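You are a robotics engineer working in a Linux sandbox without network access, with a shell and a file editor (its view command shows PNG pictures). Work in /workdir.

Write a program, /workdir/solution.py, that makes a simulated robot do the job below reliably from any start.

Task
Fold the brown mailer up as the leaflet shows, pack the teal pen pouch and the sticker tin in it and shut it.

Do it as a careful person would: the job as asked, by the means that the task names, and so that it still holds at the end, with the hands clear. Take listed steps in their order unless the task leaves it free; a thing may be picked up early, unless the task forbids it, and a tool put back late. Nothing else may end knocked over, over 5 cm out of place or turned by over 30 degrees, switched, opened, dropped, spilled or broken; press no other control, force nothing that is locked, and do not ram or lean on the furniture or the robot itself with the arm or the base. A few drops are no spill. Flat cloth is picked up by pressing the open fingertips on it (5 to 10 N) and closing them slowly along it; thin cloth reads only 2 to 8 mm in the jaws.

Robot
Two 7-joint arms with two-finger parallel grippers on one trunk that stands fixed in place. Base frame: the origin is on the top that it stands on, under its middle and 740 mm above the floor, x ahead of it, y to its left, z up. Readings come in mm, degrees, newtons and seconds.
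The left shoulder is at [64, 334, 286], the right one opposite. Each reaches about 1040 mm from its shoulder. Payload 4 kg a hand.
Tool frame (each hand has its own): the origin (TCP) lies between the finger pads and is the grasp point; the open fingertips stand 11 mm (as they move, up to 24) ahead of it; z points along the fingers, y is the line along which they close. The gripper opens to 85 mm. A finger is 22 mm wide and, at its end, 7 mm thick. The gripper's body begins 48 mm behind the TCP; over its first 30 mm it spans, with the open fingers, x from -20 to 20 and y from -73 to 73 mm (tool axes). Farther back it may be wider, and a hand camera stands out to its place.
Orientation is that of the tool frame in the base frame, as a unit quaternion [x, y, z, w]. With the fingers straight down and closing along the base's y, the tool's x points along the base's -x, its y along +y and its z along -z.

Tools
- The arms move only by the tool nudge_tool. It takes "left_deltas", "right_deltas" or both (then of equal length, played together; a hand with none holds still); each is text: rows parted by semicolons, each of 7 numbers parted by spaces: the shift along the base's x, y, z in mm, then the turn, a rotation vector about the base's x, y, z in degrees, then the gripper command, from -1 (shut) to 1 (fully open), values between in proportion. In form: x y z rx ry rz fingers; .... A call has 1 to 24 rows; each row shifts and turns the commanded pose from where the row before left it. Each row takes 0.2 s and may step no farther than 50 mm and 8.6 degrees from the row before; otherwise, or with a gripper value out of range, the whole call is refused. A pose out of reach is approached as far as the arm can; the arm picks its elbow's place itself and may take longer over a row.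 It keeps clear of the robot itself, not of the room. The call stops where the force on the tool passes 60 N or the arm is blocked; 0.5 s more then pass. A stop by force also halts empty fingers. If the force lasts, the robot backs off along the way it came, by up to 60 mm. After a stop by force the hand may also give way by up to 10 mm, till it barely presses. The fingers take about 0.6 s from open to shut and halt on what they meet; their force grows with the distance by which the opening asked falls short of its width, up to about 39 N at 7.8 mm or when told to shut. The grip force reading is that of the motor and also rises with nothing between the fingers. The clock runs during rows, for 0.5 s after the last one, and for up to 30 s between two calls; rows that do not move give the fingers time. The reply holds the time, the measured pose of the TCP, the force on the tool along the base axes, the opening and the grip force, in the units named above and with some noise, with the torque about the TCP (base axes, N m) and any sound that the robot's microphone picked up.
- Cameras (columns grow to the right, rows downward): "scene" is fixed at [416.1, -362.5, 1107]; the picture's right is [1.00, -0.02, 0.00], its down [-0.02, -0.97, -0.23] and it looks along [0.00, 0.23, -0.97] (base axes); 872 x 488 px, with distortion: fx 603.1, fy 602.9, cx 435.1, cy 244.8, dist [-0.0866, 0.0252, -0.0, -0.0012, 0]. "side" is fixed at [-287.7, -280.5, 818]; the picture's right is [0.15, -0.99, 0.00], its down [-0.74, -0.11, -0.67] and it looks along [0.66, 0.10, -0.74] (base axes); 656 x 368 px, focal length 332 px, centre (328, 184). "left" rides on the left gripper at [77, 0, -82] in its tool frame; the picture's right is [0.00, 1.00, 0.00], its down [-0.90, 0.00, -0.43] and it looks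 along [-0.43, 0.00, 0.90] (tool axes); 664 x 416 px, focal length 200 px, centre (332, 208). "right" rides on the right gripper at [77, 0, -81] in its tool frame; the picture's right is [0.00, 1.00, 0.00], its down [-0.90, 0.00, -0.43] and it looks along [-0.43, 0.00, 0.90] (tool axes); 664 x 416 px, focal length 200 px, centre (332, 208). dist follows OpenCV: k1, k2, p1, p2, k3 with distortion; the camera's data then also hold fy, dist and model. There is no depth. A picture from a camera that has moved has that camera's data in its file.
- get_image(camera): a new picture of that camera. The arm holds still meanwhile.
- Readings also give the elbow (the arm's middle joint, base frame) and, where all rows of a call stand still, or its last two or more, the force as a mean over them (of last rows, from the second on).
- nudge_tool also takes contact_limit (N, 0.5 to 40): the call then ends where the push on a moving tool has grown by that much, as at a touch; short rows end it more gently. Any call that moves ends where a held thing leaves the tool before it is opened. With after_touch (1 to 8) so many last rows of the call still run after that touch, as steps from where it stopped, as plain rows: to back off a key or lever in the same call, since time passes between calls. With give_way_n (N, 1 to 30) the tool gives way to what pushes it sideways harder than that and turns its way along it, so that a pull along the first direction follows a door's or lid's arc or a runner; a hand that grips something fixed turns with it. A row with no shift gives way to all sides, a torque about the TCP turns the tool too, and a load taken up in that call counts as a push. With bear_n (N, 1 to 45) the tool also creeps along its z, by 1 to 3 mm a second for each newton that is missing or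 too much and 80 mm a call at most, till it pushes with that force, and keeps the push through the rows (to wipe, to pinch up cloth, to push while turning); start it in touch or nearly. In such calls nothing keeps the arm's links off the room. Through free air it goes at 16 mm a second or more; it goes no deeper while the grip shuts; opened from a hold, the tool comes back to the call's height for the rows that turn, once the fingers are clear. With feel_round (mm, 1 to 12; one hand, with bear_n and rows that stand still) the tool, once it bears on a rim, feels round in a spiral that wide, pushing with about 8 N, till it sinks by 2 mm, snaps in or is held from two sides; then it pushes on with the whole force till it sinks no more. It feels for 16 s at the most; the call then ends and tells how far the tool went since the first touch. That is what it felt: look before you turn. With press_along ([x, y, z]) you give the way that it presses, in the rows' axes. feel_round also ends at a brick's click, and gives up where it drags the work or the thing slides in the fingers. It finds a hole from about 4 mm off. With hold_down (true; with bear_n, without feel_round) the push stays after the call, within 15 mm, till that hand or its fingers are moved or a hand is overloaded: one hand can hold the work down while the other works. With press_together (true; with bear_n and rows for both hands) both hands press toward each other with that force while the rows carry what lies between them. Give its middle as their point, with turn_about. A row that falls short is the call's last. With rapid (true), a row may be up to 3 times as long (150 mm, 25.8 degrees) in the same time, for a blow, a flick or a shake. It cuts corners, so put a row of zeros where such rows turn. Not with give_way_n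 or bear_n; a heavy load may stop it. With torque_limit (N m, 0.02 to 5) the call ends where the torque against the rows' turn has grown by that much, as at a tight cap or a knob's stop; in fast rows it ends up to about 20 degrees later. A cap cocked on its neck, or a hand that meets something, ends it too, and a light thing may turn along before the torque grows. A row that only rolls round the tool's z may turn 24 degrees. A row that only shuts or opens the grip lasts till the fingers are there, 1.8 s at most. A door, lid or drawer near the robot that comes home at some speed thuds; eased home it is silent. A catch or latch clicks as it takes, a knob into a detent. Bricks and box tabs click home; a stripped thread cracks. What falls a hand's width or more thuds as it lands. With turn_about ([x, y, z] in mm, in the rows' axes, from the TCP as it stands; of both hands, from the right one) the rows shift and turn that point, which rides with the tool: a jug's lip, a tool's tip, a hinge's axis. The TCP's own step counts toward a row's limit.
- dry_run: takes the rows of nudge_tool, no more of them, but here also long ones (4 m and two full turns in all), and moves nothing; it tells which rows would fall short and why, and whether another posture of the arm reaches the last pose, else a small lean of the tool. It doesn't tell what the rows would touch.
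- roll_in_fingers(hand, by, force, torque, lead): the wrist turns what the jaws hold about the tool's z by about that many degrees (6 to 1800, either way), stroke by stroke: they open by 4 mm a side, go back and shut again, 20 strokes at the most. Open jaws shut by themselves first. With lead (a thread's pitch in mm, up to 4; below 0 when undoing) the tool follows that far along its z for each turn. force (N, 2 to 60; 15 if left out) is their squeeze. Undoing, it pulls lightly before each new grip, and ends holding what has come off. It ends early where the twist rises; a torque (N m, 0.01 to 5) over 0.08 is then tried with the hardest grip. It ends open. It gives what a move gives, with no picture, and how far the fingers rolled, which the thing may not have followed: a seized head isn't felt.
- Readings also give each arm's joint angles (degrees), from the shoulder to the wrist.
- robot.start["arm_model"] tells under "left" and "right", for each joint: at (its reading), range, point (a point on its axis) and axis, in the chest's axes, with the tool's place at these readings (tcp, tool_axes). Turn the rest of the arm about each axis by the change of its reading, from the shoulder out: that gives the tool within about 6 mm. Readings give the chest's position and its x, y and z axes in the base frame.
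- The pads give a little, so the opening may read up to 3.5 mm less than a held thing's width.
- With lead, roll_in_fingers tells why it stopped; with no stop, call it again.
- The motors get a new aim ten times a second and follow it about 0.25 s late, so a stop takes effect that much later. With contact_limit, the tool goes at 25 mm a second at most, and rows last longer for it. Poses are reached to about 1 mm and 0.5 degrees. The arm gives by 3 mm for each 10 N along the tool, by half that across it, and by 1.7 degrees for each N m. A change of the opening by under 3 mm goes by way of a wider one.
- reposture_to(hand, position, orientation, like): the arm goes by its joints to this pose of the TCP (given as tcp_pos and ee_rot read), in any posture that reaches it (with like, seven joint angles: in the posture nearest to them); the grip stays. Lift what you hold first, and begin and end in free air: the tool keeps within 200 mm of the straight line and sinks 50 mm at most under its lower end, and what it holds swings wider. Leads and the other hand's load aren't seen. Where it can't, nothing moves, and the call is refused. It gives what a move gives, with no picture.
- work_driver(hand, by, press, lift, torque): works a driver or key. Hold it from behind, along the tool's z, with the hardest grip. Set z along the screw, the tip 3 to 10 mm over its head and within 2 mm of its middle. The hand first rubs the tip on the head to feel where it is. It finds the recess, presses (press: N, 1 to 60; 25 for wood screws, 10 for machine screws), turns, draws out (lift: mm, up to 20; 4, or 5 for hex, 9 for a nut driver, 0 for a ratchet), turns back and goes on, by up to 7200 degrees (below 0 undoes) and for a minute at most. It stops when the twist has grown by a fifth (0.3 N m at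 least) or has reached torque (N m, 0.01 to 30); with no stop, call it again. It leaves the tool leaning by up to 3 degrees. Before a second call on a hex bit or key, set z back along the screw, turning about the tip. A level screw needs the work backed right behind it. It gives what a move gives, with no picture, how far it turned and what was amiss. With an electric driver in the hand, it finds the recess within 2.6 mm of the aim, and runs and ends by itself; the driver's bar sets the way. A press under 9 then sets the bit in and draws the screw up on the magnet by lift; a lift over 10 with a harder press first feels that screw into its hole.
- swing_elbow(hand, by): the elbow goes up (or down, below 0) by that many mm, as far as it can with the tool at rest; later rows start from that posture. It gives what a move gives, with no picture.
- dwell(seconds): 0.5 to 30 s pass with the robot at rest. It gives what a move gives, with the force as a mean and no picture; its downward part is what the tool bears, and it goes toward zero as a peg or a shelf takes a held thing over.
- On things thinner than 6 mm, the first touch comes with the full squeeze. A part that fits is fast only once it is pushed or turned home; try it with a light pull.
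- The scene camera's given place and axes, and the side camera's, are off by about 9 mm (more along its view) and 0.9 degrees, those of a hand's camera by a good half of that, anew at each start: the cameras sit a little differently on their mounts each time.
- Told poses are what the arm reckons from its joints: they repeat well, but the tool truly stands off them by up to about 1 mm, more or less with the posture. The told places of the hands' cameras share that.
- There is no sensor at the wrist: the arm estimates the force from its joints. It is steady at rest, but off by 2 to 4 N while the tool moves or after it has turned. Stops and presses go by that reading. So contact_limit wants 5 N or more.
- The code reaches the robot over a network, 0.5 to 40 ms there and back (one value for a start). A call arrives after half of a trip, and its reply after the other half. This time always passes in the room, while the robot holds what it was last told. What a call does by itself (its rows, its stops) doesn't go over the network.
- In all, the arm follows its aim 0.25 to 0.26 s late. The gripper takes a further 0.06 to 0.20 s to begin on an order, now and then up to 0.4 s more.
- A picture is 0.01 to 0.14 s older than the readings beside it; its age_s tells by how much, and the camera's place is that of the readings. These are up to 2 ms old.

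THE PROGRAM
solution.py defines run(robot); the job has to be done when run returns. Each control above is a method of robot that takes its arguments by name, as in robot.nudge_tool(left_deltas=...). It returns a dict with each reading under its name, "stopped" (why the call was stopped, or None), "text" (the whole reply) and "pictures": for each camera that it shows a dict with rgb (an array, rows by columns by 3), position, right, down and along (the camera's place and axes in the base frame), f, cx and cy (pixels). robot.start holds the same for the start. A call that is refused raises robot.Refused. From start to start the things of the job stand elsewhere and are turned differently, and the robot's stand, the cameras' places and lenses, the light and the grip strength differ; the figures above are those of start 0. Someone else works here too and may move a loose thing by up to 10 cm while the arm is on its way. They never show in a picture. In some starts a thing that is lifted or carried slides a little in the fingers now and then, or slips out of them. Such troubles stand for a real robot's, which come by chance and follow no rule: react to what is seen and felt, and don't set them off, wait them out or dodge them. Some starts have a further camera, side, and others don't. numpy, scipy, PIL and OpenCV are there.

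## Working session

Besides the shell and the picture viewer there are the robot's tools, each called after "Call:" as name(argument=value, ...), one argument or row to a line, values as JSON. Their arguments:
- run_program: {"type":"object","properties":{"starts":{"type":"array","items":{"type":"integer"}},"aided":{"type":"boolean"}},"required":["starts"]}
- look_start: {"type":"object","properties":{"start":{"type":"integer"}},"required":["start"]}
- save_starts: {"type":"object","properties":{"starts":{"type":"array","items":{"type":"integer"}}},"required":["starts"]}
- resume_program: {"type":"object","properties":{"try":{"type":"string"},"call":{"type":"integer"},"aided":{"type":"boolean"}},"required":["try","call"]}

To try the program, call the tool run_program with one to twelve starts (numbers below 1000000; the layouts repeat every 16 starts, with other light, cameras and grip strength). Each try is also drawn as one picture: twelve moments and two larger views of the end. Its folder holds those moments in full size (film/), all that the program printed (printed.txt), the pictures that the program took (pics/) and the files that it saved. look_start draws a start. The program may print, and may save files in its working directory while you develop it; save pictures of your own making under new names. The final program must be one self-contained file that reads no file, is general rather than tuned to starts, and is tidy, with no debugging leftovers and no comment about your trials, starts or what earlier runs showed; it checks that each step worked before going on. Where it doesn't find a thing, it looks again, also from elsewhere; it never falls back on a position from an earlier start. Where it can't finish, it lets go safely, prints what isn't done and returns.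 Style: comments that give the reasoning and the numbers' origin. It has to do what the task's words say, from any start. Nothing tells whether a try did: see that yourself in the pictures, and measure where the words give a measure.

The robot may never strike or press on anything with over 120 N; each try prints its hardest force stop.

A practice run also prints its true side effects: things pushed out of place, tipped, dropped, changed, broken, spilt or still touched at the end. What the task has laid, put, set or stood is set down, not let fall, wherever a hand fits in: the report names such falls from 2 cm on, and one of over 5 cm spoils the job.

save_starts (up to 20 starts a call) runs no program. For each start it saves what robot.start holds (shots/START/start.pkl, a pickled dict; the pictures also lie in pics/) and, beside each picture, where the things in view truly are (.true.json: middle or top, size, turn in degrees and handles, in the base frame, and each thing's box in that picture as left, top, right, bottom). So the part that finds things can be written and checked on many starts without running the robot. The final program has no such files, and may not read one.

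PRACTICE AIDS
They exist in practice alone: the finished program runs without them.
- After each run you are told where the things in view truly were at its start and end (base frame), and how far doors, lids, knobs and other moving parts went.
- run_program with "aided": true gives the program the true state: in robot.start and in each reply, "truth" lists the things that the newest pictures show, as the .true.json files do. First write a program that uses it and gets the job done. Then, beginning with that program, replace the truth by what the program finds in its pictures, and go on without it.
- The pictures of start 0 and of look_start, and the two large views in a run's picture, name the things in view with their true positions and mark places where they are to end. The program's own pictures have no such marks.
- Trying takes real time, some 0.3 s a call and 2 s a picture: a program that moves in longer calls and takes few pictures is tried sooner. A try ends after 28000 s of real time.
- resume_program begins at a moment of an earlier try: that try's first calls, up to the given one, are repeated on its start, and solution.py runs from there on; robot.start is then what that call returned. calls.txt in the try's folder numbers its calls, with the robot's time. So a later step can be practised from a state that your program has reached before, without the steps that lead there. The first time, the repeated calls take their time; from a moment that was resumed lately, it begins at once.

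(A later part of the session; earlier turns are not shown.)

Call:
run_program(
  starts=[1,2,5,6,8,9,11,109,14,111],
  aided=true,
)

```text
start 1: the program ran to its end; ended at 599 s after 359 calls; force stops 0; side effects: none; picture: runs/040_start1/film.png
truly, at the start (base frame, mm): brown mailer middle [252.0, -183.0, 2.0], turned 125.0 degrees; teal pen pouch middle [182.0, -568.0, 11.0], turned -44.0 degrees; brown mailer inside top [249.0, -186.0, 3.0], turned 125.0 degrees; sticker tin middle [260.0, 86.0, 9.0], turned 59.0 degrees; brown mailer left front ear middle [392.0, -233.0, 2.0], turned to -0.0 degrees (shut 90.0, open 0.0); brown mailer front wall middle [324.0, -133.0, 2.0], turned to 0.0 degrees (shut 90.0, open 0.0); brown mailer right front ear middle [255.0, -35.0, 2.0], turned to -0.0 degrees (shut 90.0, open 0.0); brown mailer left outer wall middle [326.0, -290.0, 2.0], turned to -0.0 degrees (shut 90.0, open 0.0); brown mailer left wall top middle [346.0, -319.0, 2.0], turned to -0.0 degrees (shut 90.0, open 0.0); brown mailer left inner wall middle [366.0, -347.0, 2.0], turned to -0.0 degrees (shut 90.0, open 0.0); brown mailer left lid wing middle [172.0, -374.0, 2.0], turned to 0.0 degrees (shut 90.0, open 0.0)
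truly, at the end (base frame, mm): brown mailer middle [342.0, -155.0, 2.0], turned 102.0 degrees; teal pen pouch middle [351.0, -157.0, 14.0], turned -167.0 degrees; brown mailer inside top [338.0, -156.0, 3.0], turned 102.0 degrees; sticker tin middle [350.0, -154.0, 34.0], turned 149.0 degrees; brown mailer left wall top middle [362.0, -248.0, 64.0], turned to 92.7 degrees (shut 90.0, open 0.0); brown mailer right wall top middle [322.0, -62.0, 64.0], turned to 92.0 degrees (shut 90.0, open 0.0); brown mailer left lid wing middle [355.0, -241.0, 42.0], turned to 88.9 degrees (shut 90.0, open 0.0); brown mailer right lid wing middle [319.0, -70.0, 42.0], turned to 88.9 degrees (shut 90.0, open 0.0); brown mailer right outer wall middle [321.0, -58.0, 33.0], turned to 89.5 degrees (shut 90.0, open 0.0); brown mailer left outer wall middle [363.0, -251.0, 33.0], turned to 89.5 degrees (shut 90.0, open 0.0); brown mailer right inner wall middle [323.0, -65.0, 33.0], turned to 87.3 degrees (shut 90.0, open 0.0); brown mailer left inner wall middle [361.0, -244.0, 33.0], turned to 86.6 degrees (shut 90.0, open 0.0); brown mailer left back ear middle [329.0, -255.0, 33.0], turned to 89.5 degrees (shut 90.0, open 0.0); brown mailer right front ear middle [355.0, -55.0, 33.0], turned to 89.5 degrees (shut 90.0, open 0.0); brown mailer right back ear middle [289.0, -69.0, 33.0], turned to 89.5 degrees (shut 90.0, open 0.0); brown mailer left front ear middle [395.0, -241.0, 33.0], turned to 89.5 degrees (shut 90.0, open 0.0)
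truly, parts that move: brown mailer left front ear turns from 90 (shut) to 0 (open) degrees: -0 at the start, -27.9 to 149.8 on the way, 89.5 at the end; brown mailer front wall turns from 90 (shut) to 0 (open) degrees: 0 at the start, -0.1 to 146.8 on the way, 86.4 at the end; brown mailer right front ear turns from 90 (shut) to 0 (open) degrees: -0 at the start, -27.9 to 150.4 on the way, 89.5 at the end; brown mailer left outer wall turns from 90 (shut) to 0 (open) degrees: -0 at the start, -0 to 90.4 on the way, 89.5 at the end; brown mailer left wall top turns from 90 (shut) to 0 (open) degrees: -0 at the start, -0 to 99.6 on the way, 92.7 at the end; brown mailer left inner wall turns from 90 (shut) to 0 (open) degrees: -0 at the start, -0 to 108.5 on the way, 86.6 at the end; brown mailer left lid wing turns from 90 (shut) to 0 (open) degrees: 0 at the start, 0 to 96.5 on the way, 88.9 at the end; brown mailer left back ear turns from 90 (shut) to 0 (open) degrees: 0 at the start, 0 to 170.2 on the way, 89.5 at the end
DONE 594.4

start 2: the program ran to its end; ended at 720 s after 448 calls; force stops 0; side effects: none; picture: runs/040_start2/film.png
truly, at the start (base frame, mm): brown mailer middle [248.0, 216.0, 2.0], turned 168.0 degrees; teal pen pouch middle [652.0, 155.0, 11.0], turned -116.0 degrees; brown mailer inside top [247.0, 213.0, 3.0], turned 168.0 degrees; sticker tin middle [17.0, 133.0, 9.0], turned 137.0 degrees; brown mailer left lid wing middle [318.0, 22.0, 2.0], turned to 0.0 degrees (shut 90.0, open 0.0); mailer leaflet middle [304.0, -178.0, 133.0], turned -180.0 degrees; brown mailer left back ear middle [347.0, 106.0, 2.0], turned to 0.0 degrees (shut 90.0, open 0.0); brown mailer lid middle [210.0, 46.0, 2.0],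 turned to -0.0 degrees (shut 90.0, open 0.0); brown mailer left wall top middle [409.0, 181.0, 2.0], turned to 0.0 degrees (shut 90.0, open 0.0); brown mailer left inner wall middle [442.0, 174.0, 2.0], turned to 0.0 degrees (shut 90.0, open 0.0); brown mailer left outer wall middle [375.0, 188.0, 2.0], turned to -0.0 degrees (shut 90.0, open 0.0); brown mailer tuck flap middle [193.0, -35.0, 2.0], turned to -0.0 degrees (shut 90.0, open 0.0); brown mailer back wall middle [229.0, 130.0, 2.0], turned to -0.0 degrees (shut 90.0, open 0.0); brown mailer left front ear middle [384.0, 275.0, 2.0], turned to -0.0 degrees (shut 90.0, open 0.0); brown mailer right lid wing middle [103.0, 69.0, 2.0], turned to 0.0 degrees (shut 90.0, open 0.0); brown mailer right back ear middle [112.0, 158.0, 2.0], turned to 0.0 degrees (shut 90.0, open 0.0)
truly, at the end (base frame, mm): brown mailer middle [324.0, 161.0, 2.0], turned 79.0 degrees; teal pen pouch middle [329.0, 159.0, 14.0], turned -10.0 degrees; brown mailer inside top [320.0, 162.0, 3.0], turned 79.0 degrees; sticker tin middle [331.0, 159.0, 34.0], turned 129.0 degrees; brown mailer left wall top middle [306.0, 67.0, 64.0], turned to 91.9 degrees (shut 90.0, open 0.0); brown mailer right wall top middle [341.0, 255.0, 64.0], turned to 93.0 degrees (shut 90.0, open 0.0); brown mailer left lid wing middle [304.0, 76.0, 42.0], turned to 89.0 degrees (shut 90.0, open 0.0); brown mailer right lid wing middle [337.0, 248.0, 42.0], turned to 88.9 degrees (shut 90.0, open 0.0); brown mailer left outer wall middle [306.0, 64.0, 33.0], turned to 89.6 degrees (shut 90.0, open 0.0); brown mailer right outer wall middle [342.0, 258.0, 33.0], turned to 89.6 degrees (shut 90.0, open 0.0); brown mailer left inner wall middle [307.0,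 71.0, 33.0], turned to 87.5 degrees (shut 90.0, open 0.0); brown mailer right inner wall middle [341.0, 251.0, 33.0], turned to 86.3 degrees (shut 90.0, open 0.0); brown mailer right front ear middle [373.0, 249.0, 32.0], turned to 89.5 degrees (shut 90.0, open 0.0); brown mailer left front ear middle [338.0, 62.0, 32.0], turned to 89.5 degrees (shut 90.0, open 0.0); brown mailer left back ear middle [274.0, 74.0, 33.0], turned to 89.5 degrees (shut 90.0, open 0.0); brown mailer right back ear middle [309.0, 261.0, 33.0], turned to 89.5 degrees (shut 90.0, open 0.0)
truly, parts that move: brown mailer left lid wing turns from 90 (shut) to 0 (open) degrees: 0 at the start, 0 to 95.1 on the way, 89 at the end; brown mailer left back ear turns from 90 (shut) to 0 (open) degrees: 0 at the start, 0 to 170.1 on the way, 89.5 at the end; brown mailer lid turns from 90 (shut) to 0 (open) degrees: -0 at the start, -1.6 to 91.6 on the way, 91.6 at the end; brown mailer left wall top turns from 90 (shut) to 0 (open) degrees: 0 at the start, 0 to 95.9 on the way, 91.9 at the end; brown mailer left inner wall turns from 90 (shut) to 0 (open) degrees: 0 at the start, 0 to 109.1 on the way, 87.5 at the end; brown mailer left outer wall turns from 90 (shut) to 0 (open) degrees: -0 at the start, -0.1 to 90.5 on the way, 89.6 at the end; brown mailer tuck flap turns from 90 (shut) to 0 (open) degrees: -0 at the start, -0.7 to 103 on the way, 87.6 at the end; brown mailer back wall turns from 90 (shut) to 0 (open) degrees: -0 at the start, -0 to 90 on the way, 88 at the end
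49 fold the front wall: the box does not look as it should
188 raise the back wall: the box is not where it was
DONE 719.4

start 5: the program ran to its end; ended at 580 s after 355 calls; force stops 0; side effects: none; picture: runs/040_start5/film.png
truly, at the start (base frame, mm): brown mailer middle [215.0, 11.0, 2.0], turned 65.0 degrees; teal pen pouch middle [196.0, -263.0, 11.0], turned 156.0 degrees; brown mailer inside top [211.0, 13.0, 3.0], turned 65.0 degrees; sticker tin middle [214.0, 285.0, 9.0], turned -171.0 degrees; brown mailer right front ear middle [344.0, 83.0, 2.0], turned to -0.0 degrees (shut 90.0, open 0.0); brown mailer right inner wall middle [299.0, 192.0, 2.0], turned to 0.0 degrees (shut 90.0, open 0.0); brown mailer right wall top middle [284.0, 161.0, 2.0], turned to 0.0 degrees (shut 90.0, open 0.0); brown mailer right outer wall middle [270.0, 129.0, 2.0], turned to -0.0 degrees (shut 90.0, open 0.0); brown mailer right back ear middle [187.0, 157.0, 2.0], turned to 0.0 degrees (shut 90.0, open 0.0); brown mailer front wall middle [294.0, -26.0, 2.0], turned to 0.0 degrees (shut 90.0, open 0.0); brown mailer left front ear middle [242.0, -134.0, 2.0], turned to -0.0 degrees (shut 90.0, open 0.0); brown mailer back wall middle [135.0, 48.0, 2.0], turned to -0.0 degrees (shut 90.0, open 0.0); brown mailer right lid wing middle [103.0, 185.0, 2.0], turned to 0.0 degrees (shut 90.0, open 0.0); brown mailer left outer wall middle [160.0, -107.0, 2.0], turned to -0.0 degrees (shut 90.0, open 0.0); brown mailer left wall top middle [145.0, -138.0, 2.0], turned to 0.0 degrees (shut 90.0, open 0.0); brown mailer left inner wall middle [130.0, -169.0, 2.0], turned to 0.0 degrees (shut 90.0, open 0.0)
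truly, at the end (base frame, mm): brown mailer middle [330.0, -158.0, 2.0], turned 103.0 degrees; sticker tin middle [337.0, -157.0, 34.0], turned -139.0 degrees; brown mailer right wall top middle [308.0, -65.0, 64.0], turned to 91.2 degrees (shut 90.0, open 0.0); brown mailer left wall top middle [351.0, -251.0, 64.0], turned to 92.4 degrees (shut 90.0, open 0.0); brown mailer right lid wing middle [307.0, -74.0, 41.0], turned to 89.0 degrees (shut 90.0, open 0.0); brown mailer left lid wing middle [346.0, -244.0, 41.0], turned to 89.0 degrees (shut 90.0, open 0.0); brown mailer right outer wall middle [307.0, -62.0, 33.0], turned to 89.6 degrees (shut 90.0, open 0.0); brown mailer left outer wall middle [352.0, -254.0, 33.0], turned to 89.6 degrees (shut 90.0, open 0.0); brown mailer right inner wall middle [309.0, -69.0, 33.0], turned to 88.1 degrees (shut 90.0, open 0.0); brown mailer left inner wall middle [350.0, -247.0, 33.0], turned to 87.0 degrees (shut 90.0, open 0.0); brown mailer right front ear middle [339.0, -58.0, 32.0], turned to 89.5 degrees (shut 90.0, open 0.0); brown mailer left front ear middle [382.0, -244.0, 32.0], turned to 89.5 degrees (shut 90.0, open 0.0); brown mailer right back ear middle [277.0, -73.0, 32.0], turned to 89.5 degrees (shut 90.0, open 0.0); brown mailer left back ear middle [319.0, -258.0, 32.0], turned to 89.5 degrees (shut 90.0, open 0.0); brown mailer lid middle [326.0, -159.0, 64.0], turned to 92.2 degrees (shut 90.0, open 0.0); brown mailer tuck flap middle [381.0, -146.0, 35.0], turned to 87.1 degrees (shut 90.0, open 0.0)
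truly, parts that move: brown mailer right front ear turns from 90 (shut) to 0 (open) degrees: -0 at the start, -27.9 to 146.3 on the way, 89.5 at the end; brown mailer right inner wall turns from 90 (shut) to 0 (open) degrees: 0 at the start, -0.1 to 109.3 on the way, 88.1 at the end; brown mailer right wall top turns from 90 (shut) to 0 (open) degrees: 0 at the start, -0.1 to 94.1 on the way, 91.2 at the end; brown mailer right outer wall turns from 90 (shut) to 0 (open) degrees: -0 at the start, -0 to 90.5 on the way, 89.6 at the end; brown mailer right back ear turns from 90 (shut) to 0 (open) degrees: 0 at the start, -0.1 to 170.8 on the way, 89.5 at the end; brown mailer front wall turns from 90 (shut) to 0 (open) degrees: 0 at the start, 0 to 146.9 on the way, 89.5 at the end; brown mailer left front ear turns from 90 (shut) to 0 (open) degrees: -0 at the start, -27.9 to 152.4 on the way, 89.5 at the end; brown mailer back wall turns from 90 (shut) to 0 (open) degrees: -0 at the start, -0 to 89.6 on the way, 88.3 at the end
DONE 579.5

start 6: the program ran to its end; ended at 657 s after 419 calls; force stops 0; side effects: none; picture: runs/040_start6/film.png
truly, at the start (base frame, mm): brown mailer middle [241.0, 21.0, 2.0], turned 95.0 degrees; teal pen pouch middle [196.0, -338.0, 11.0], turned -106.0 degrees; brown mailer inside top [237.0, 21.0, 3.0], turned 95.0 degrees; sticker tin middle [80.0, 234.0, 9.0], turned -87.0 degrees; brown mailer right front ear middle [316.0, 149.0, 2.0], turned to -0.0 degrees (shut 90.0, open 0.0); brown mailer left front ear middle [338.0, -90.0, 2.0], turned to -0.0 degrees (shut 90.0, open 0.0); brown mailer front wall middle [328.0, 30.0, 2.0], turned to -0.0 degrees (shut 90.0, open 0.0); brown mailer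 left inner wall middle [259.0, -177.0, 2.0], turned to 0.0 degrees (shut 90.0, open 0.0); brown mailer left wall top middle [256.0, -143.0, 2.0], turned to 0.0 degrees (shut 90.0, open 0.0); brown mailer left outer wall middle [253.0, -108.0, 2.0], turned to -0.0 degrees (shut 90.0, open 0.0); brown mailer right outer wall middle [229.0, 151.0, 2.0], turned to -0.0 degrees (shut 90.0, open 0.0); brown mailer right wall top middle [225.0, 186.0, 2.0], turned to 0.0 degrees (shut 90.0, open 0.0); brown mailer right inner wall middle [222.0, 220.0, 2.0], turned to 0.0 degrees (shut 90.0, open 0.0); brown mailer right back ear middle [143.0, 133.0, 2.0], turned to 0.0 degrees (shut 90.0, open 0.0); brown mailer left back ear middle [165.0, -106.0, 2.0], turned to 0.0 degrees (shut 90.0, open 0.0); brown mailer back wall middle [153.0, 13.0, 2.0], turned to -0.0 degrees (shut 90.0, open 0.0)
truly, at the end (base frame, mm): brown mailer middle [290.0, 1.0, 2.0], turned 88.0 degrees; teal pen pouch middle [299.0, -1.0, 14.0], turned 178.0 degrees; brown mailer inside top [286.0, 2.0, 3.0], turned 88.0 degrees; sticker tin middle [297.0, -2.0, 34.0], turned -16.0 degrees; brown mailer left wall top middle [286.0, -94.0, 65.0], turned to 90.9 degrees (shut 90.0, open 0.0); brown mailer right wall top middle [294.0, 97.0, 64.0], turned to 92.1 degrees (shut 90.0, open 0.0); brown mailer left lid wing middle [284.0, -86.0, 41.0], turned to 89.0 degrees (shut 90.0, open 0.0); brown mailer right lid wing middle [291.0, 89.0, 41.0], turned to 89.0 degrees (shut 90.0, open 0.0); brown mailer left outer wall middle [285.0, -97.0, 33.0], turned to 89.6 degrees (shut 90.0, open 0.0); brown mailer right outer wall middle [294.0, 100.0, 33.0], turned to 89.6 degrees (shut 90.0, open 0.0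); brown mailer left inner wall middle [286.0, -90.0, 33.0], turned to 88.5 degrees (shut 90.0, open 0.0); brown mailer right inner wall middle [294.0, 93.0, 33.0], turned to 87.2 degrees (shut 90.0, open 0.0); brown mailer left front ear middle [317.0, -95.0, 32.0], turned to 89.5 degrees (shut 90.0, open 0.0); brown mailer right front ear middle [325.0, 95.0, 32.0], turned to 89.5 degrees (shut 90.0, open 0.0); brown mailer left back ear middle [254.0, -92.0, 32.0], turned to 89.5 degrees (shut 90.0, open 0.0); brown mailer right back ear middle [262.0, 98.0, 32.0], turned to 89.5 degrees (shut 90.0, open 0.0)
truly, parts that move: brown mailer right front ear turns from 90 (shut) to 0 (open) degrees: -0 at the start, -31.8 to 150.3 on the way, 89.5 at the end; brown mailer left front ear turns from 90 (shut) to 0 (open) degrees: -0 at the start, -31.8 to 148.7 on the way, 89.5 at the end; brown mailer front wall turns from 90 (shut) to 0 (open) degrees: -0 at the start, -0 to 147.9 on the way, 89.8 at the end; brown mailer left inner wall turns from 90 (shut) to 0 (open) degrees: 0 at the start, 0 to 109 on the way, 88.5 at the end; brown mailer left wall top turns from 90 (shut) to 0 (open) degrees: 0 at the start, -0.5 to 94.1 on the way, 90.9 at the end; brown mailer left outer wall turns from 90 (shut) to 0 (open) degrees: -0 at the start, -0 to 90.5 on the way, 89.6 at the end; brown mailer right outer wall turns from 90 (shut) to 0 (open) degrees: -0 at the start, -0.5 to 90.4 on the way, 89.6 at the end; brown mailer right wall top turns from 90 (shut) to 0 (open) degrees: 0 at the start, 0 to 99.6 on the way, 92.1 at the end
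DONE 656.1

start 8: the program ran to its end; ended at 702 s after 469 calls; force stops 0; side effects: none; picture: runs/040_start8/film.png
truly, at the start (base frame, mm): brown mailer middle [202.0, 75.0, 2.0], turned 116.0 degrees; teal pen pouch middle [155.0, -310.0, 11.0], turned 9.0 degrees; brown mailer inside top [198.0, 73.0, 3.0], turned 116.0 degrees; sticker tin middle [214.0, 342.0, 9.0], turned -158.0 degrees; brown mailer left front ear middle [332.0, 5.0, 2.0], turned to -0.0 degrees (shut 90.0, open 0.0); brown mailer left wall top middle [274.0, -74.0, 2.0], turned to 0.0 degrees (shut 90.0, open 0.0); brown mailer left outer wall middle [259.0, -42.0, 2.0], turned to -0.0 degrees (shut 90.0, open 0.0); brown mailer left inner wall middle [289.0, -104.0, 2.0], turned to 0.0 degrees (shut 90.0, open 0.0); brown mailer front wall middle [281.0, 113.0, 2.0], turned to 0.0 degrees (shut 90.0, open 0.0); brown mailer left back ear middle [177.0, -71.0, 2.0], turned to 0.0 degrees (shut 90.0, open 0.0); brown mailer back wall middle [123.0, 36.0, 2.0], turned to -0.0 degrees (shut 90.0, open 0.0); brown mailer right front ear middle [227.0, 220.0, 2.0], turned to -0.0 degrees (shut 90.0, open 0.0); brown mailer left lid wing middle [93.0, -101.0, 2.0], turned to 0.0 degrees (shut 90.0, open 0.0); brown mailer right outer wall middle [145.0, 191.0, 2.0], turned to -0.0 degrees (shut 90.0, open 0.0); brown mailer lid middle [45.0, -2.0, 2.0], turned to -0.0 degrees (shut 90.0, open 0.0); brown mailer right back ear middle [72.0, 144.0, 2.0], turned to 0.0 degrees (shut 90.0, open 0.0)
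truly, at the end (base frame, mm): brown mailer middle [288.0, 2.0, 2.0], turned 89.0 degrees; teal pen pouch middle [293.0, -2.0, 14.0], turned -3.0 degrees; brown mailer inside top [284.0, 3.0, 3.0], turned 89.0 degrees; sticker tin middle [293.0, 0.0, 34.0], turned -101.0 degrees; brown mailer left wall top middle [286.0, -93.0, 64.0], turned to 91.4 degrees (shut 90.0, open 0.0); brown mailer right wall top middle [290.0, 98.0, 64.0], turned to 92.7 degrees (shut 90.0, open 0.0); brown mailer left lid wing middle [283.0, -85.0, 41.0], turned to 89.0 degrees (shut 90.0, open 0.0); brown mailer right lid wing middle [287.0, 90.0, 41.0], turned to 89.0 degrees (shut 90.0, open 0.0); brown mailer left outer wall middle [286.0, -96.0, 33.0], turned to 89.6 degrees (shut 90.0, open 0.0); brown mailer right outer wall middle [291.0, 101.0, 33.0], turned to 89.6 degrees (shut 90.0, open 0.0); brown mailer left inner wall middle [286.0, -89.0, 33.0], turned to 87.9 degrees (shut 90.0, open 0.0); brown mailer right inner wall middle [290.0, 94.0, 33.0], turned to 86.6 degrees (shut 90.0, open 0.0); brown mailer right front ear middle [322.0, 97.0, 32.0], turned to 89.5 degrees (shut 90.0, open 0.0); brown mailer left front ear middle [318.0, -93.0, 32.0], turned to 89.5 degrees (shut 90.0, open 0.0); brown mailer left back ear middle [254.0, -92.0, 32.0], turned to 89.5 degrees (shut 90.0, open 0.0); brown mailer right back ear middle [258.0, 98.0, 32.0], turned to 89.5 degrees (shut 90.0, open 0.0)
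truly, parts that move: brown mailer left front ear turns from 90 (shut) to 0 (open) degrees: -0 at the start, -38.1 to 150.1 on the way, 89.5 at the end; brown mailer left wall top turns from 90 (shut) to 0 (open) degrees: 0 at the start, 0 to 94.5 on the way, 91.4 at the end; brown mailer left outer wall turns from 90 (shut) to 0 (open) degrees: -0 at the start, -0 to 90.4 on the way, 89.6 at the end; brown mailer left inner wall turns from 90 (shut) to 0 (open) degrees: 0 at the start, 0 to 108.7 on the way, 87.9 at the end; brown mailer front wall turns from 90 (shut) to 0 (open) degrees: 0 at the start, 0 to 149.3 on the way, 89.8 at the end; brown mailer left back ear turns from 90 (shut) to 0 (open) degrees: 0 at the start, 0 to 170.9 on the way, 89.5 at the end; brown mailer back wall turns from 90 (shut) to 0 (open) degrees: -0 at the start, -0 to 90.3 on the way, 88.2 at the end; brown mailer right front ear turns from 90 (shut) to 0 (open) degrees: -0 at the start, -38.1 to 149.8 on the way, 89.5 at the end
316 sticker tin: left hand out of reach, approached as far as the arm can: row 12 (row 12: joint 1 at its end (1 i
326 sticker tin: left hand out of reach, approached as far as the arm can: row 2 (row 2: joint 1 at its end (1 is 
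336 sticker tin: left hand out of reach, approached as far as the arm can: row 2 (row 2: joint 1 at its end (1 is 
346 sticker tin: left hand out of reach, approached as far as the arm can: row 2 (row 2: joint 1 at its end (1 is 
356 sticker tin: left hand out of reach, approached as far as the arm can: row 2 (row 2: joint 1 at its end (1 is 
DONE 701.8

start 9: the program ran to its end; ended at 820 s after 467 calls; force stops 0; side effects: none; picture: runs/040_start9/film.png
truly, at the start (base frame, mm): brown mailer middle [217.0, -244.0, 2.0], turned 80.0 degrees; teal pen pouch middle [206.0, -594.0, 11.0], turned -146.0 degrees; brown mailer inside top [213.0, -244.0, 3.0], turned 80.0 degrees; sticker tin middle [109.0, 46.0, 9.0], turned -131.0 degrees; brown mailer right front ear middle [323.0, -141.0, 2.0], turned to -0.0 degrees (shut 90.0, open 0.0); brown mailer right inner wall middle [252.0, -48.0, 2.0], turned to 0.0 degrees (shut 90.0, open 0.0); brown mailer right wall top middle [246.0, -82.0, 2.0], turned to 0.0 degrees (shut 90.0, open 0.0); brown mailer right outer wall middle [239.0, -116.0, 2.0], turned to -0.0 degrees (shut 90.0, open 0.0); brown mailer front wall middle [303.0, -260.0, 2.0], turned to 0.0 degrees (shut 90.0, open 0.0); brown mailer left inner wall middle [182.0, -440.0, 2.0], turned to 0.0 degrees (shut 90.0, open 0.0)
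truly, at the end (base frame, mm): brown mailer middle [320.0, -170.0, 2.0], turned 99.0 degrees; teal pen pouch middle [328.0, -169.0, 14.0], turned 10.0 degrees; brown mailer inside top [316.0, -171.0, 3.0], turned 99.0 degrees; sticker tin middle [329.0, -167.0, 34.0], turned -130.0 degrees; brown mailer tuck flap middle [388.0, -159.0, 101.0], turned to 45.5 degrees (shut 90.0, open 0.0); brown mailer lid middle [313.0, -171.0, 88.0], turned to 65.3 degrees (shut 90.0, open 0.0); brown mailer left lid wing middle [337.0, -256.0, 67.0], turned to 88.4 degrees (shut 90.0, open 0.0); brown mailer left wall top middle [335.0, -264.0, 64.0], turned to 92.0 degrees (shut 90.0, open 0.0); brown mailer left front ear middle [366.0, -259.0, 31.0], turned to 89.5 degrees (shut 90.0, open 0.0); brown mailer left inner wall middle [335.0, -260.0, 33.0], turned to 87.3 degrees (shut 90.0, open 0.0); brown mailer left outer wall middle [336.0, -267.0, 33.0], turned to 89.6 degrees (shut 90.0, open 0.0); brown mailer left back ear middle [304.0, -269.0, 32.0], turned to 89.5 degrees (shut 90.0, open 0.0); brown mailer front wall middle [375.0, -161.0, 33.0], turned to 91.2 degrees (shut 90.0, open 0.0); brown mailer right lid wing middle [309.0, -83.0, 67.0], turned to 88.4 degrees (shut 90.0, open 0.0); brown mailer right wall top middle [304.0, -76.0, 64.0], turned to 92.0 degrees (shut 90.0, open 0.0); brown mailer back wall middle [264.0, -180.0, 33.0], turned to 89.9 degrees (shut 90.0, open 0.0)
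truly, parts that move: brown mailer right front ear turns from 90 (shut) to 0 (open) degrees: -0 at the start, -39.7 to 150 on the way, 89.5 at the end; brown mailer right inner wall turns from 90 (shut) to 0 (open) degrees: 0 at the start, 0 to 108.6 on the way, 87.3 at the end; brown mailer right wall top turns from 90 (shut) to 0 (open) degrees: 0 at the start, 0 to 94.8 on the way, 92 at the end; brown mailer right outer wall turns from 90 (shut) to 0 (open) degrees: -0 at the start, -0 to 90.3 on the way, 89.6 at the end; brown mailer front wall turns from 90 (shut) to 0 (open) degrees: 0 at the start, -0.1 to 149.7 on the way, 91.2 at the end; brown mailer left inner wall turns from 90 (shut) to 0 (open) degrees: 0 at the start, 0 to 109.6 on the way, 87.3 at the end; brown mailer left front ear turns from 90 (shut) to 0 (open) degrees: -0 at the start, -39.7 to 150.7 on the way, 89.5 at the end; brown mailer right lid wing turns from 90 (shut) to 0 (open) degrees: 0 at the start, 0 to 96.2 on the way, 88.4 at the end
53 fold the front wall: the box does not look as it should
399 shut the lid: the box does not look as it should
428 shut the lid: the box does not look as it should
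457 shut the lid: the box does not look as it should
FAIL shut the lid 467 SystemError('third try')

start 11: the program ran to its end; ended at 761 s after 484 calls; force stops 0; side effects: none; picture: runs/040_start11/film.png
truly, at the start (base frame, mm): brown mailer middle [254.0, -154.0, 2.0], turned 115.0 degrees; teal pen pouch middle [228.0, -517.0, 11.0], turned -48.0 degrees; brown mailer inside top [250.0, -155.0, 3.0], turned 115.0 degrees; sticker tin middle [145.0, 171.0, 9.0], turned 133.0 degrees; brown mailer front wall middle [333.0, -117.0, 2.0], turned to 0.0 degrees (shut 90.0, open 0.0); brown mailer right front ear middle [282.0, -8.0, 2.0], turned to -0.0 degrees (shut 90.0, open 0.0); brown mailer left front ear middle [382.0, -226.0, 2.0], turned to -0.0 degrees (shut 90.0, open 0.0); brown mailer right outer wall middle [199.0, -36.0, 2.0], turned to -0.0 degrees (shut 90.0, open 0.0); brown mailer right wall top middle [184.0, -4.0, 2.0], turned to 0.0 degrees (shut 90.0, open 0.0); brown mailer right inner wall middle [170.0, 27.0, 2.0], turned to 0.0 degrees (shut 90.0, open 0.0); brown mailer left outer wall middle [308.0, -272.0, 2.0], turned to -0.0 degrees (shut 90.0, open 0.0); brown mailer back wall middle [173.0, -191.0, 2.0], turned to -0.0 degrees (shut 90.0, open 0.0); brown mailer right back ear middle [125.0, -81.0, 2.0], turned to 0.0 degrees (shut 90.0, open 0.0); brown mailer left wall top middle [323.0, -303.0, 2.0], turned to 0.0 degrees (shut 90.0, open 0.0); brown mailer left inner wall middle [337.0, -334.0, 2.0], turned to 0.0 degrees (shut 90.0, open 0.0); brown mailer left back ear middle [225.0, -299.0, 2.0], turned to 0.0 degrees (shut 90.0, open 0.0)
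truly, at the end (base frame, mm): brown mailer middle [318.0, -149.0, 2.0], turned 102.0 degrees; teal pen pouch middle [228.0, -517.0, 11.0], turned -48.0 degrees; brown mailer inside top [314.0, -149.0, 3.0], turned 102.0 degrees; sticker tin middle [325.0, -575.0, 9.0], turned -165.0 degrees; brown mailer tuck flap middle [243.0, -164.0, 201.0], turned to -0.0 degrees (shut 90.0, open 0.0); brown mailer left lid wing middle [274.0, -270.0, 119.0], turned to 0.1 degrees (shut 90.0, open 0.0); brown mailer lid middle [251.0, -162.0, 119.0], turned to -0.3 degrees (shut 90.0, open 0.0); brown mailer left wall top middle [338.0, -242.0, 64.0], turned to 92.1 degrees (shut 90.0, open 0.0); brown mailer left front ear middle [369.0, -235.0, 32.0], turned to 89.5 degrees (shut 90.0, open 0.0); brown mailer left outer wall middle [338.0, -245.0, 33.0], turned to 89.5 degrees (shut 90.0, open 0.0); brown mailer left inner wall middle [337.0, -238.0, 33.0], turned to 87.2 degrees (shut 90.0, open 0.0); brown mailer left back ear middle [304.0, -249.0, 34.0], turned to 89.5 degrees (shut 90.0, open 0.0); brown mailer right lid wing middle [229.0, -55.0, 119.0], turned to 0.1 degrees (shut 90.0, open 0.0); brown mailer front wall middle [374.0, -137.0, 33.0], turned to 89.2 degrees (shut 90.0, open 0.0); brown mailer back wall middle [260.0, -161.0, 33.0], turned to 84.5 degrees (shut 90.0, open 0.0); brown mailer right inner wall middle [294.0, -33.0, 77.0], turned to 68.3 degrees (shut 90.0, open 0.0)
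truly, parts that move: brown mailer front wall turns from 90 (shut) to 0 (open) degrees: 0 at the start, -0.1 to 147.4 on the way, 89.2 at the end; brown mailer right front ear turns from 90 (shut) to 0 (open) degrees: -0 at the start, -29.6 to 149 on the way, 88.7 at the end; brown mailer left front ear turns from 90 (shut) to 0 (open) degrees: -0 at the start, -29.6 to 151 on the way, 89.5 at the end; brown mailer right outer wall turns from 90 (shut) to 0 (open) degrees: -0 at the start, -0 to 90.4 on the way, 42.5 at the end; brown mailer right wall top turns from 90 (shut) to 0 (open) degrees: 0 at the start, -1.5 to 93.3 on the way, 11.9 at the end; brown mailer right inner wall turns from 90 (shut) to 0 (open) degrees: 0 at the start, 0 to 117.5 on the way, 68.3 at the end; brown mailer left outer wall turns from 90 (shut) to 0 (open) degrees: -0 at the start, -0.1 to 90.4 on the way, 89.5 at the end; brown mailer back wall turns from 90 (shut) to 0 (open) degrees: -0 at the start, -0 to 88.6 on the way, 84.5 at the end
11 sticker tin: a finger came down on it
36 sticker tin: it slipped out of the fingers
331 fold the left side: the side's tabs do not click home
428 fold the left side: the side's tabs do not click home
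473 fold the left side: the box does not look as it should
FAIL fold the left side 484 SystemError('third try')

start 109: the program ran to its end; ended at 588 s after 364 calls; force stops 0; side effects: none; picture: runs/040_start109/film.png
truly, at the start (base frame, mm): brown mailer middle [232.0, -146.0, 2.0], turned 102.0 degrees; teal pen pouch middle [177.0, -606.0, 11.0], turned -32.0 degrees; brown mailer inside top [228.0, -147.0, 3.0], turned 102.0 degrees; sticker tin middle [120.0, 110.0, 9.0], turned 75.0 degrees; brown mailer right front ear middle [292.0, -11.0, 2.0], turned to -0.0 degrees (shut 90.0, open 0.0); brown mailer front wall middle [318.0, -128.0, 2.0], turned to 0.0 degrees (shut 90.0, open 0.0); brown mailer right outer wall middle [205.0, -19.0, 2.0], turned to -0.0 degrees (shut 90.0, open 0.0); brown mailer right wall top middle [198.0, 15.0, 2.0], turned to 0.0 degrees (shut 90.0, open 0.0); brown mailer left front ear middle [342.0, -246.0, 2.0], turned to -0.0 degrees (shut 90.0, open 0.0); brown mailer right inner wall middle [190.0, 48.0, 2.0], turned to 0.0 degrees (shut 90.0, open 0.0); brown mailer right back ear middle [122.0, -47.0, 2.0], turned to 0.0 degrees (shut 90.0, open 0.0); brown mailer left outer wall middle [259.0, -274.0, 2.0], turned to -0.0 degrees (shut 90.0, open 0.0); brown mailer back wall middle [146.0, -165.0, 2.0], turned to -0.0 degrees (shut 90.0, open 0.0); brown mailer left wall top middle [266.0, -308.0, 2.0], turned to 0.0 degrees (shut 90.0, open 0.0); brown mailer left back ear middle [172.0, -282.0, 2.0], turned to 0.0 degrees (shut 90.0, open 0.0); brown mailer left inner wall middle [273.0, -341.0, 2.0], turned to 0.0 degrees (shut 90.0, open 0.0)
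truly, at the end (base frame, mm): brown mailer middle [346.0, -162.0, 2.0], turned 101.0 degrees; teal pen pouch middle [350.0, -165.0, 14.0], turned 11.0 degrees; brown mailer inside top [342.0, -163.0, 3.0], turned 101.0 degrees; sticker tin middle [351.0, -161.0, 34.0], turned -45.0 degrees; brown mailer right wall top middle [328.0, -69.0, 65.0], turned to 90.5 degrees (shut 90.0, open 0.0); brown mailer left wall top middle [364.0, -256.0, 64.0], turned to 92.0 degrees (shut 90.0, open 0.0); brown mailer right lid wing middle [325.0, -77.0, 42.0], turned to 88.9 degrees (shut 90.0, open 0.0); brown mailer left lid wing middle [359.0, -249.0, 42.0], turned to 88.9 degrees (shut 90.0, open 0.0); brown mailer right outer wall middle [327.0, -66.0, 33.0], turned to 89.5 degrees (shut 90.0, open 0.0); brown mailer left outer wall middle [365.0, -259.0, 33.0], turned to 89.5 degrees (shut 90.0, open 0.0); brown mailer right inner wall middle [328.0, -73.0, 34.0], turned to 88.9 degrees (shut 90.0, open 0.0); brown mailer left inner wall middle [364.0, -252.0, 33.0], turned to 87.3 degrees (shut 90.0, open 0.0); brown mailer left back ear middle [332.0, -262.0, 33.0], turned to 89.5 degrees (shut 90.0, open 0.0); brown mailer right back ear middle [295.0, -75.0, 33.0], turned to 89.5 degrees (shut 90.0, open 0.0); brown mailer right front ear middle [359.0, -63.0, 32.0], turned to 89.5 degrees (shut 90.0, open 0.0); brown mailer left front ear middle [396.0, -249.0, 32.0], turned to 89.5 degrees (shut 90.0, open 0.0)
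truly, parts that move: brown mailer right front ear turns from 90 (shut) to 0 (open) degrees: -0 at the start, -27.9 to 150.9 on the way, 89.5 at the end; brown mailer front wall turns from 90 (shut) to 0 (open) degrees: 0 at the start, 0 to 147 on the way, 88.6 at the end; brown mailer right outer wall turns from 90 (shut) to 0 (open) degrees: -0 at the start, -0 to 90.5 on the way, 89.5 at the end; brown mailer right wall top turns from 90 (shut) to 0 (open) degrees: 0 at the start, 0 to 93.9 on the way, 90.5 at the end; brown mailer left front ear turns from 90 (shut) to 0 (open) degrees: -0 at the start, -27.9 to 149.8 on the way, 89.5 at the end; brown mailer right inner wall turns from 90 (shut) to 0 (open) degrees: 0 at the start, 0 to 110 on the way, 88.9 at the end; brown mailer right back ear turns from 90 (shut) to 0 (open) degrees: 0 at the start, 0 to 169.8 on the way, 89.5 at the end; brown mailer left outer wall turns from 90 (shut) to 0 (open) degrees: -0 at the start, -0.2 to 90.4 on the way, 89.5 at the end
DONE 581.4

start 14: the program ran to its end; ended at 144 s after 69 calls; force stops 0; side effects: none; picture: runs/040_start14/film.png
truly, at the start (base frame, mm): brown mailer middle [138.0, 160.0, 2.0], turned 129.0 degrees; teal pen pouch middle [72.0, 545.0, 11.0], turned 164.0 degrees; brown mailer inside top [135.0, 157.0, 3.0], turned 129.0 degrees; sticker tin middle [37.0, -133.0, 9.0], turned -142.0 degrees; mailer leaflet middle [454.0, 195.0, 133.0], turned -73.0 degrees; brown mailer left inner wall middle [264.0, 6.0, 2.0], turned to 0.0 degrees (shut 90.0, open 0.0); brown mailer left front ear middle [281.0, 122.0, 2.0], turned to -0.0 degrees (shut 90.0, open 0.0); brown mailer left wall top middle [242.0, 32.0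, 2.0], turned to 0.0 degrees (shut 90.0, open 0.0); brown mailer left outer wall middle [220.0, 59.0, 2.0], turned to -0.0 degrees (shut 90.0, open 0.0); brown mailer left back ear middle [147.0, 12.0, 2.0], turned to 0.0 degrees (shut 90.0, open 0.0); brown mailer front wall middle [206.0, 215.0, 2.0], turned to 0.0 degrees (shut 90.0, open 0.0); brown mailer left lid wing middle [72.0, -36.0, 2.0], turned to 0.0 degrees (shut 90.0, open 0.0); brown mailer back wall middle [70.0, 104.0, 2.0], turned to -0.0 degrees (shut 90.0, open 0.0); brown mailer right front ear middle [129.0, 308.0, 2.0], turned to -0.0 degrees (shut 90.0, open 0.0); brown mailer lid middle [3.0, 50.0, 2.0], turned to -0.0 degrees (shut 90.0, open 0.0)
truly, at the end (base frame, mm): brown mailer middle [180.0, 0.0, 2.0], turned 130.0 degrees; teal pen pouch middle [72.0, 545.0, 11.0], turned 164.0 degrees; brown mailer inside top [177.0, -3.0, 3.0], turned 130.0 degrees; sticker tin middle [536.0, -119.0, 9.0], turned 58.0 degrees; mailer leaflet middle [454.0, 195.0, 133.0], turned -73.0 degrees; brown mailer tuck flap middle [-16.0, -167.0, 2.0], turned to -0.0 degrees (shut 90.0, open 0.0); brown mailer left front ear middle [324.0, -36.0, 2.0], turned to 0.0 degrees (shut 90.0, open 0.0); brown mailer lid middle [47.0, -113.0, 2.0], turned to 0.4 degrees (shut 90.0, open 0.0); brown mailer front wall middle [247.0, 56.0, 2.0], turned to -0.0 degrees (shut 90.0, open 0.0); brown mailer right lid wing middle [-24.0, -29.0, 2.0], turned to 0.0 degrees (shut 90.0, open 0.0)
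truly, parts that move: brown mailer left inner wall turns from 90 (shut) to 0 (open) degrees: 0 at the start, -0.1 to 0.2 on the way, -0 at the end; brown mailer left front ear turns from 90 (shut) to 0 (open) degrees: -0 at the start, -0 to -0 on the way, 0 at the end; brown mailer left wall top turns from 90 (shut) to 0 (open) degrees: 0 at the start, -0.1 to 0 on the way, -0.1 at the end; brown mailer left outer wall turns from 90 (shut) to 0 (open) degrees: -0 at the start, -0 to 0.1 on the way, 0.1 at the end; brown mailer left back ear turns from 90 (shut) to 0 (open) degrees: 0 at the start, 0 to 0 on the way, 0 at the end; brown mailer front wall turns from 90 (shut) to 0 (open) degrees: 0 at the start, 0 to 0.3 on the way, -0 at the end; brown mailer left lid wing turns from 90 (shut) to 0 (open) degrees: 0 at the start, 0 to 0 on the way, 0 at the end; brown mailer back wall turns from 90 (shut) to 0 (open) degrees: -0 at the start, -0.3 to 0.1 on the way, 0 at the end
57 fold the front wall: stopped in row 3 (right hand): the arm was blocked (forearm on something outside); the co
59 fold the front wall: stopped in row 2 (right hand): the arm was blocked (forearm on something outside); the co
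61 fold the front wall: stopped in row 2 (right hand): the arm was blocked (forearm on something outside); the co
65 fold the front wall: stopped in row 2 (right hand): the arm was blocked (forearm on something outside); the co
69 fold the front wall: stopped in row 3 (right hand): the arm was blocked (forearm on something outside); the co
FAIL fold the front wall 69 Trouble('could not fold the front wall')

start 111: the program ran to its end; ended at 617 s after 387 calls; force stops 0; side effects: none; picture: runs/040_start111/film.png
truly, at the start (base frame, mm): brown mailer middle [253.0, 16.0, 2.0], turned 121.0 degrees; teal pen pouch middle [186.0, -298.0, 11.0], turned 10.0 degrees; brown mailer inside top [250.0, 13.0, 3.0], turned 121.0 degrees; sticker tin middle [270.0, 236.0, 9.0], turned 99.0 degrees; brown mailer front wall middle [328.0, 61.0, 2.0], turned to 0.0 degrees (shut 90.0, open 0.0); brown mailer right front ear middle [265.0, 163.0, 2.0], turned to -0.0 degrees (shut 90.0, open 0.0); brown mailer left inner wall middle [356.0, -155.0, 2.0], turned to 0.0 degrees (shut 90.0, open 0.0); brown mailer left front ear middle [389.0, -42.0, 2.0], turned to -0.0 degrees (shut 90.0, open 0.0); brown mailer left wall top middle [338.0, -126.0, 2.0], turned to 0.0 degrees (shut 90.0, open 0.0); brown mailer right outer wall middle [186.0, 127.0, 2.0], turned to -0.0 degrees (shut 90.0, open 0.0); brown mailer right wall top middle [168.0, 157.0, 2.0], turned to 0.0 degrees (shut 90.0, open 0.0); brown mailer left outer wall middle [320.0, -96.0, 2.0], turned to -0.0 degrees (shut 90.0, open 0.0); brown mailer right inner wall middle [150.0, 186.0, 2.0], turned to 0.0 degrees (shut 90.0, open 0.0); brown mailer left back ear middle [241.0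, -132.0, 2.0], turned to 0.0 degrees (shut 90.0, open 0.0); brown mailer back wall middle [178.0, -30.0, 2.0], turned to -0.0 degrees (shut 90.0, open 0.0); brown mailer right back ear middle [117.0, 73.0, 2.0], turned to 0.0 degrees (shut 90.0, open 0.0)
truly, at the end (base frame, mm): brown mailer middle [319.0, -143.0, 2.0], turned 102.0 degrees; teal pen pouch middle [324.0, -144.0, 14.0], turned 12.0 degrees; brown mailer inside top [315.0, -144.0, 3.0], turned 102.0 degrees; brown mailer right wall top middle [299.0, -50.0, 65.0], turned to 90.7 degrees (shut 90.0, open 0.0); brown mailer left wall top middle [339.0, -236.0, 64.0], turned to 92.4 degrees (shut 90.0, open 0.0); brown mailer right lid wing middle [297.0, -58.0, 42.0], turned to 89.0 degrees (shut 90.0, open 0.0); brown mailer left lid wing middle [334.0, -229.0, 42.0], turned to 88.9 degrees (shut 90.0, open 0.0); brown mailer right outer wall middle [298.0, -47.0, 33.0], turned to 89.5 degrees (shut 90.0, open 0.0); brown mailer left outer wall middle [340.0, -239.0, 33.0], turned to 89.6 degrees (shut 90.0, open 0.0); brown mailer right inner wall middle [299.0, -54.0, 33.0], turned to 88.7 degrees (shut 90.0, open 0.0); brown mailer left inner wall middle [339.0, -232.0, 33.0], turned to 87.0 degrees (shut 90.0, open 0.0); brown mailer left front ear middle [370.0, -229.0, 32.0], turned to 89.5 degrees (shut 90.0, open 0.0); brown mailer right back ear middle [267.0, -57.0, 33.0], turned to 89.5 degrees (shut 90.0, open 0.0); brown mailer left back ear middle [307.0, -243.0, 33.0], turned to 89.5 degrees (shut 90.0, open 0.0); brown mailer lid middle [315.0, -144.0, 65.0], turned to 91.9 degrees (shut 90.0, open 0.0); brown mailer tuck flap middle [370.0, -132.0, 37.0], turned to 87.3 degrees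 (shut 90.0, open 0.0)
truly, parts that move: brown mailer front wall turns from 90 (shut) to 0 (open) degrees: 0 at the start, 0 to 150 on the way, 89.7 at the end; brown mailer right front ear turns from 90 (shut) to 0 (open) degrees: -0 at the start, -41.2 to 150.5 on the way, 89.5 at the end; brown mailer left inner wall turns from 90 (shut) to 0 (open) degrees: 0 at the start, 0 to 109.1 on the way, 87 at the end; brown mailer left front ear turns from 90 (shut) to 0 (open) degrees: -0 at the start, -41.2 to 148.6 on the way, 89.5 at the end; brown mailer left wall top turns from 90 (shut) to 0 (open) degrees: 0 at the start, 0 to 93.7 on the way, 92.4 at the end; brown mailer right outer wall turns from 90 (shut) to 0 (open) degrees: -0 at the start, -0 to 90.4 on the way, 89.5 at the end; brown mailer right wall top turns from 90 (shut) to 0 (open) degrees: 0 at the start, 0 to 98.5 on the way, 90.7 at the end; brown mailer left outer wall turns from 90 (shut) to 0 (open) degrees: -0 at the start, -0 to 90.2 on the way, 89.6 at the end
DONE 616.5
```

```bash
cd /workdir; ./lo 040 11 | cut -c1-900; ./lo 040 9 | cut -c1-700
```

```text
#### 11
3 front wall:
    TRANSFER r tin 0.9 -1 y5 lean-15 [146 171 210] [ 325 -575 300]
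    TROUBLE sticker tin: a finger came down on it
    SIGHT 3 sticker tin False expected [146 171 0.] seen [146 171 0.] true ([115, 127, 9], 124, 0)
    SIGHT 5 sticker tin None expected [146 171 0.] seen [115 128 0.] true ([115, 127, 9], 124, 0)
    TRANSFER r tin 0.9 -1 y5 lean-15 [115 128 220] [ 325 -575 300] {34 row 24 (right hand): the held thing left the tool; the comma}
    TROUBLE sticker tin: it slipped out of the fingers
    SIGHT 7 sticker tin False expected [ 325 -575 300.] seen [ 325 -575 300.] true ([257, -186, 12], -25, 0)
    SIGHT 9 sticker tin None expected [ 325 -575 300.] seen [ 257 -189 0.] true ([257, -186, 12], -25, 0)
    TRANSFER r tin 0.5 -1 y-5 lean15 [ 257 -189 80] [ 325 -575 300] L15 front=15(0); L16 front=88(88) fe+=-14(-14) fe-=-14(-17);
101 left back ear: L18 be+=11(0); L19 be+=86(86);
124 right back ear: L21 be-=13(0); L22 be-=86(88);
147 front ears: L24 mv6 fe+=89(89) fe-=90(89);
164 raise the back wall: L26 back=87(88) be+=90(87); L27 mv5 ERR[-1.4, -2.2, -0.1] fe+=89(77) t-=4(0) i-=13(0); L28 mv9 fe+=89(74) be+=94(103) t-=50(47) i-=18(18); {220 click, click} L29 be+=87(94) o-=90(90) t-=93(90) i-=86(90);
223 left side: L30 back=85(85) be-=90(90); L33 ERR[-1.4, -2.5, -0.8] ; L34 i+=16(0); L35 t+=46(48) i+=19(14); L36 ERR[-0.9, -2.4, -0.5] t+=52(46) i+=46(52); L37 ERR[-1.0, -2.1, 0.0] t+=35(50) i+=66(56); L38 ERR[-1.1, -2.2, -0.1] t+=35(43); L39 ERR[-1.3, -2.8, 0.0] t+=35(55) i+=66(57); L40 ERR[-1.1, -2.2, 0.0] t+=35(44) i+=66(57);
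    TROUBLE fold the left side: the side's tabs do not click home L41 i+=66(57);
335 left side: L43 o+=50(49); {353 row 8 (left hand): the held thing left the tool; the command} L44 ERR[-1.0, -2.2, 0.2] i+=66(45); L45 ERR[-1.0, -2.2, -0.0] t+=35(44) i+=66(58); L46 ERR[-1.3, -2.5, -0.1] t+=35(55) i+=66(58); L47 ERR[-0.9, -2.8, -0.2] ; L48 ERR[-0.8, -2.7, -0.4] t+=35(55) i+=67(58); L49 ERR[-1.0, -2.5, -0.4] ;
    TROUBLE fold the left side: the side's tabs do not click home
433 left side: L53 t+=35(51) i+=67(57); L54 ERR[1.3, -17.6, 0.1] tilt 33 57.0 be+=82(81) o+=42(46) t+=12(51) i+=110(57) t-=94(90) i-=86(90);
    TROUBLE fold the left side: the box does not look as it should {474 right hand out of reach, approached as f: row 1 (row 1: the } L55 mv18 i+=68(21);
478 left side:
#### 9
7 front wall:
    TRANSFER r tin 0.7 -1 y-5 lean15 [104 46 70] [ 325 -505 330] L5 ERR[-2.6, -1.2, 0.1] ; L6 ERR[-2.1, -0.8, -0.0] ; L7 ERR[-2.7, -0.8, 0.0] ; L8 ERR[-2.3, -1.2, -0.2] front=15(0);
    TROUBLE fold the front wall: the box does not look as it should
57 front wall: L11 ERR[-2.5, -0.8, 0.1] ; L12 ERR[-4.1, -1.8, 0.3] ; L13 front=90(91) fe+=-20(-21) fe-=-20(-21);
84 left back ear: L15 ERR[-1.0, -2.8, -0.5] be+=13(0); L16 ERR[-1.0, -2.3, -0.4] be+=85(86);
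107 right back ear: L17 ERR[-0.7, -2.3, -0.4] ; L18 be-=13(0); L19 ERR[-0.8, -2.7, -0.5] be-=86(88);
130 front ears: L20 mv6 ; L21 ERR[-1.6, -2.2, -0.1] fe+=90(88) fe-=90(90);
148 raise the back wall: L23 ERR[-3.0, 0.7, 0.1] back=89(90) be+=90(98); L24 mv6 ERR[-2.7, -0.3, 0.1] be+=92(101) i-=14(0); L25 mv8 ERR[-2.6, 0.4, 0.3] be+=94(103) t-=49(49) i-=17(18); L26 ERR[-2.8, 1.9, 0.7] fe+=90(102) be+=94(109) t-=70(56); {217 click, click} L27 mv6 ERR[-1.5, 2.2, 0.8] be+=85(98) o-=90(90) t-=94(90) i-=85(90);
220 left side: L28 ERR[-2.4, 0.6, -0.3] back=85(91) be+=85(94) be-=90(90); L29 fe+=90(79); L32 i+=6(0); L33 ERR[-0.3, -2.3, -0.1] t+=47(48) i+=16(15); {273 click, click} L34 ERR[-0.8, -2.5, -0.6] o+=90(90) t+=94(90) i+=86(90);
276 pack the pen pouch: L35 be+=90(90);
    TRANSFER pouch 0 -1 y0 lean0 [ 208 -589 34] [ 322 -164 189]
300 pack the sticker tin:
    TRANSFER r tin 0 -1 y0 lean0 [ 323 -507 0] [ 318 -165 99]
329 crease the tuck flap: L48 tuck=38(36);
354 wings in: L49 ERR[-2.1, -0.8, -0.7] ; L50 mv7 ERR[-2.1, -1.2, 0.9] back=88(88) lid=58(56) tuck=29(30) w+=88(91) w-=88(89);
376 shut the lid: L51 mv5 ;
    TROUBLE shut the lid: the box does not look as it should L53 front=91(93) lid=64(64) tuck=44(44) w-=88(100);
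403 shut the lid: L55 w-=88(98); L56 w-=88(98);
    TROUBLE shut the lid: the box does not look as it should L57 ERR[-2.1, -0.6, 0.2] w-=88(97);
432 shut the lid: L59 mv5 w-=88(97); L60 ERR[2.3, 0.1, -0.0] w-=88(97);
    TROUBLE shut the lid: the box does not look as it should L61 mv5 w-=88(100);
461 shut the lid:
```

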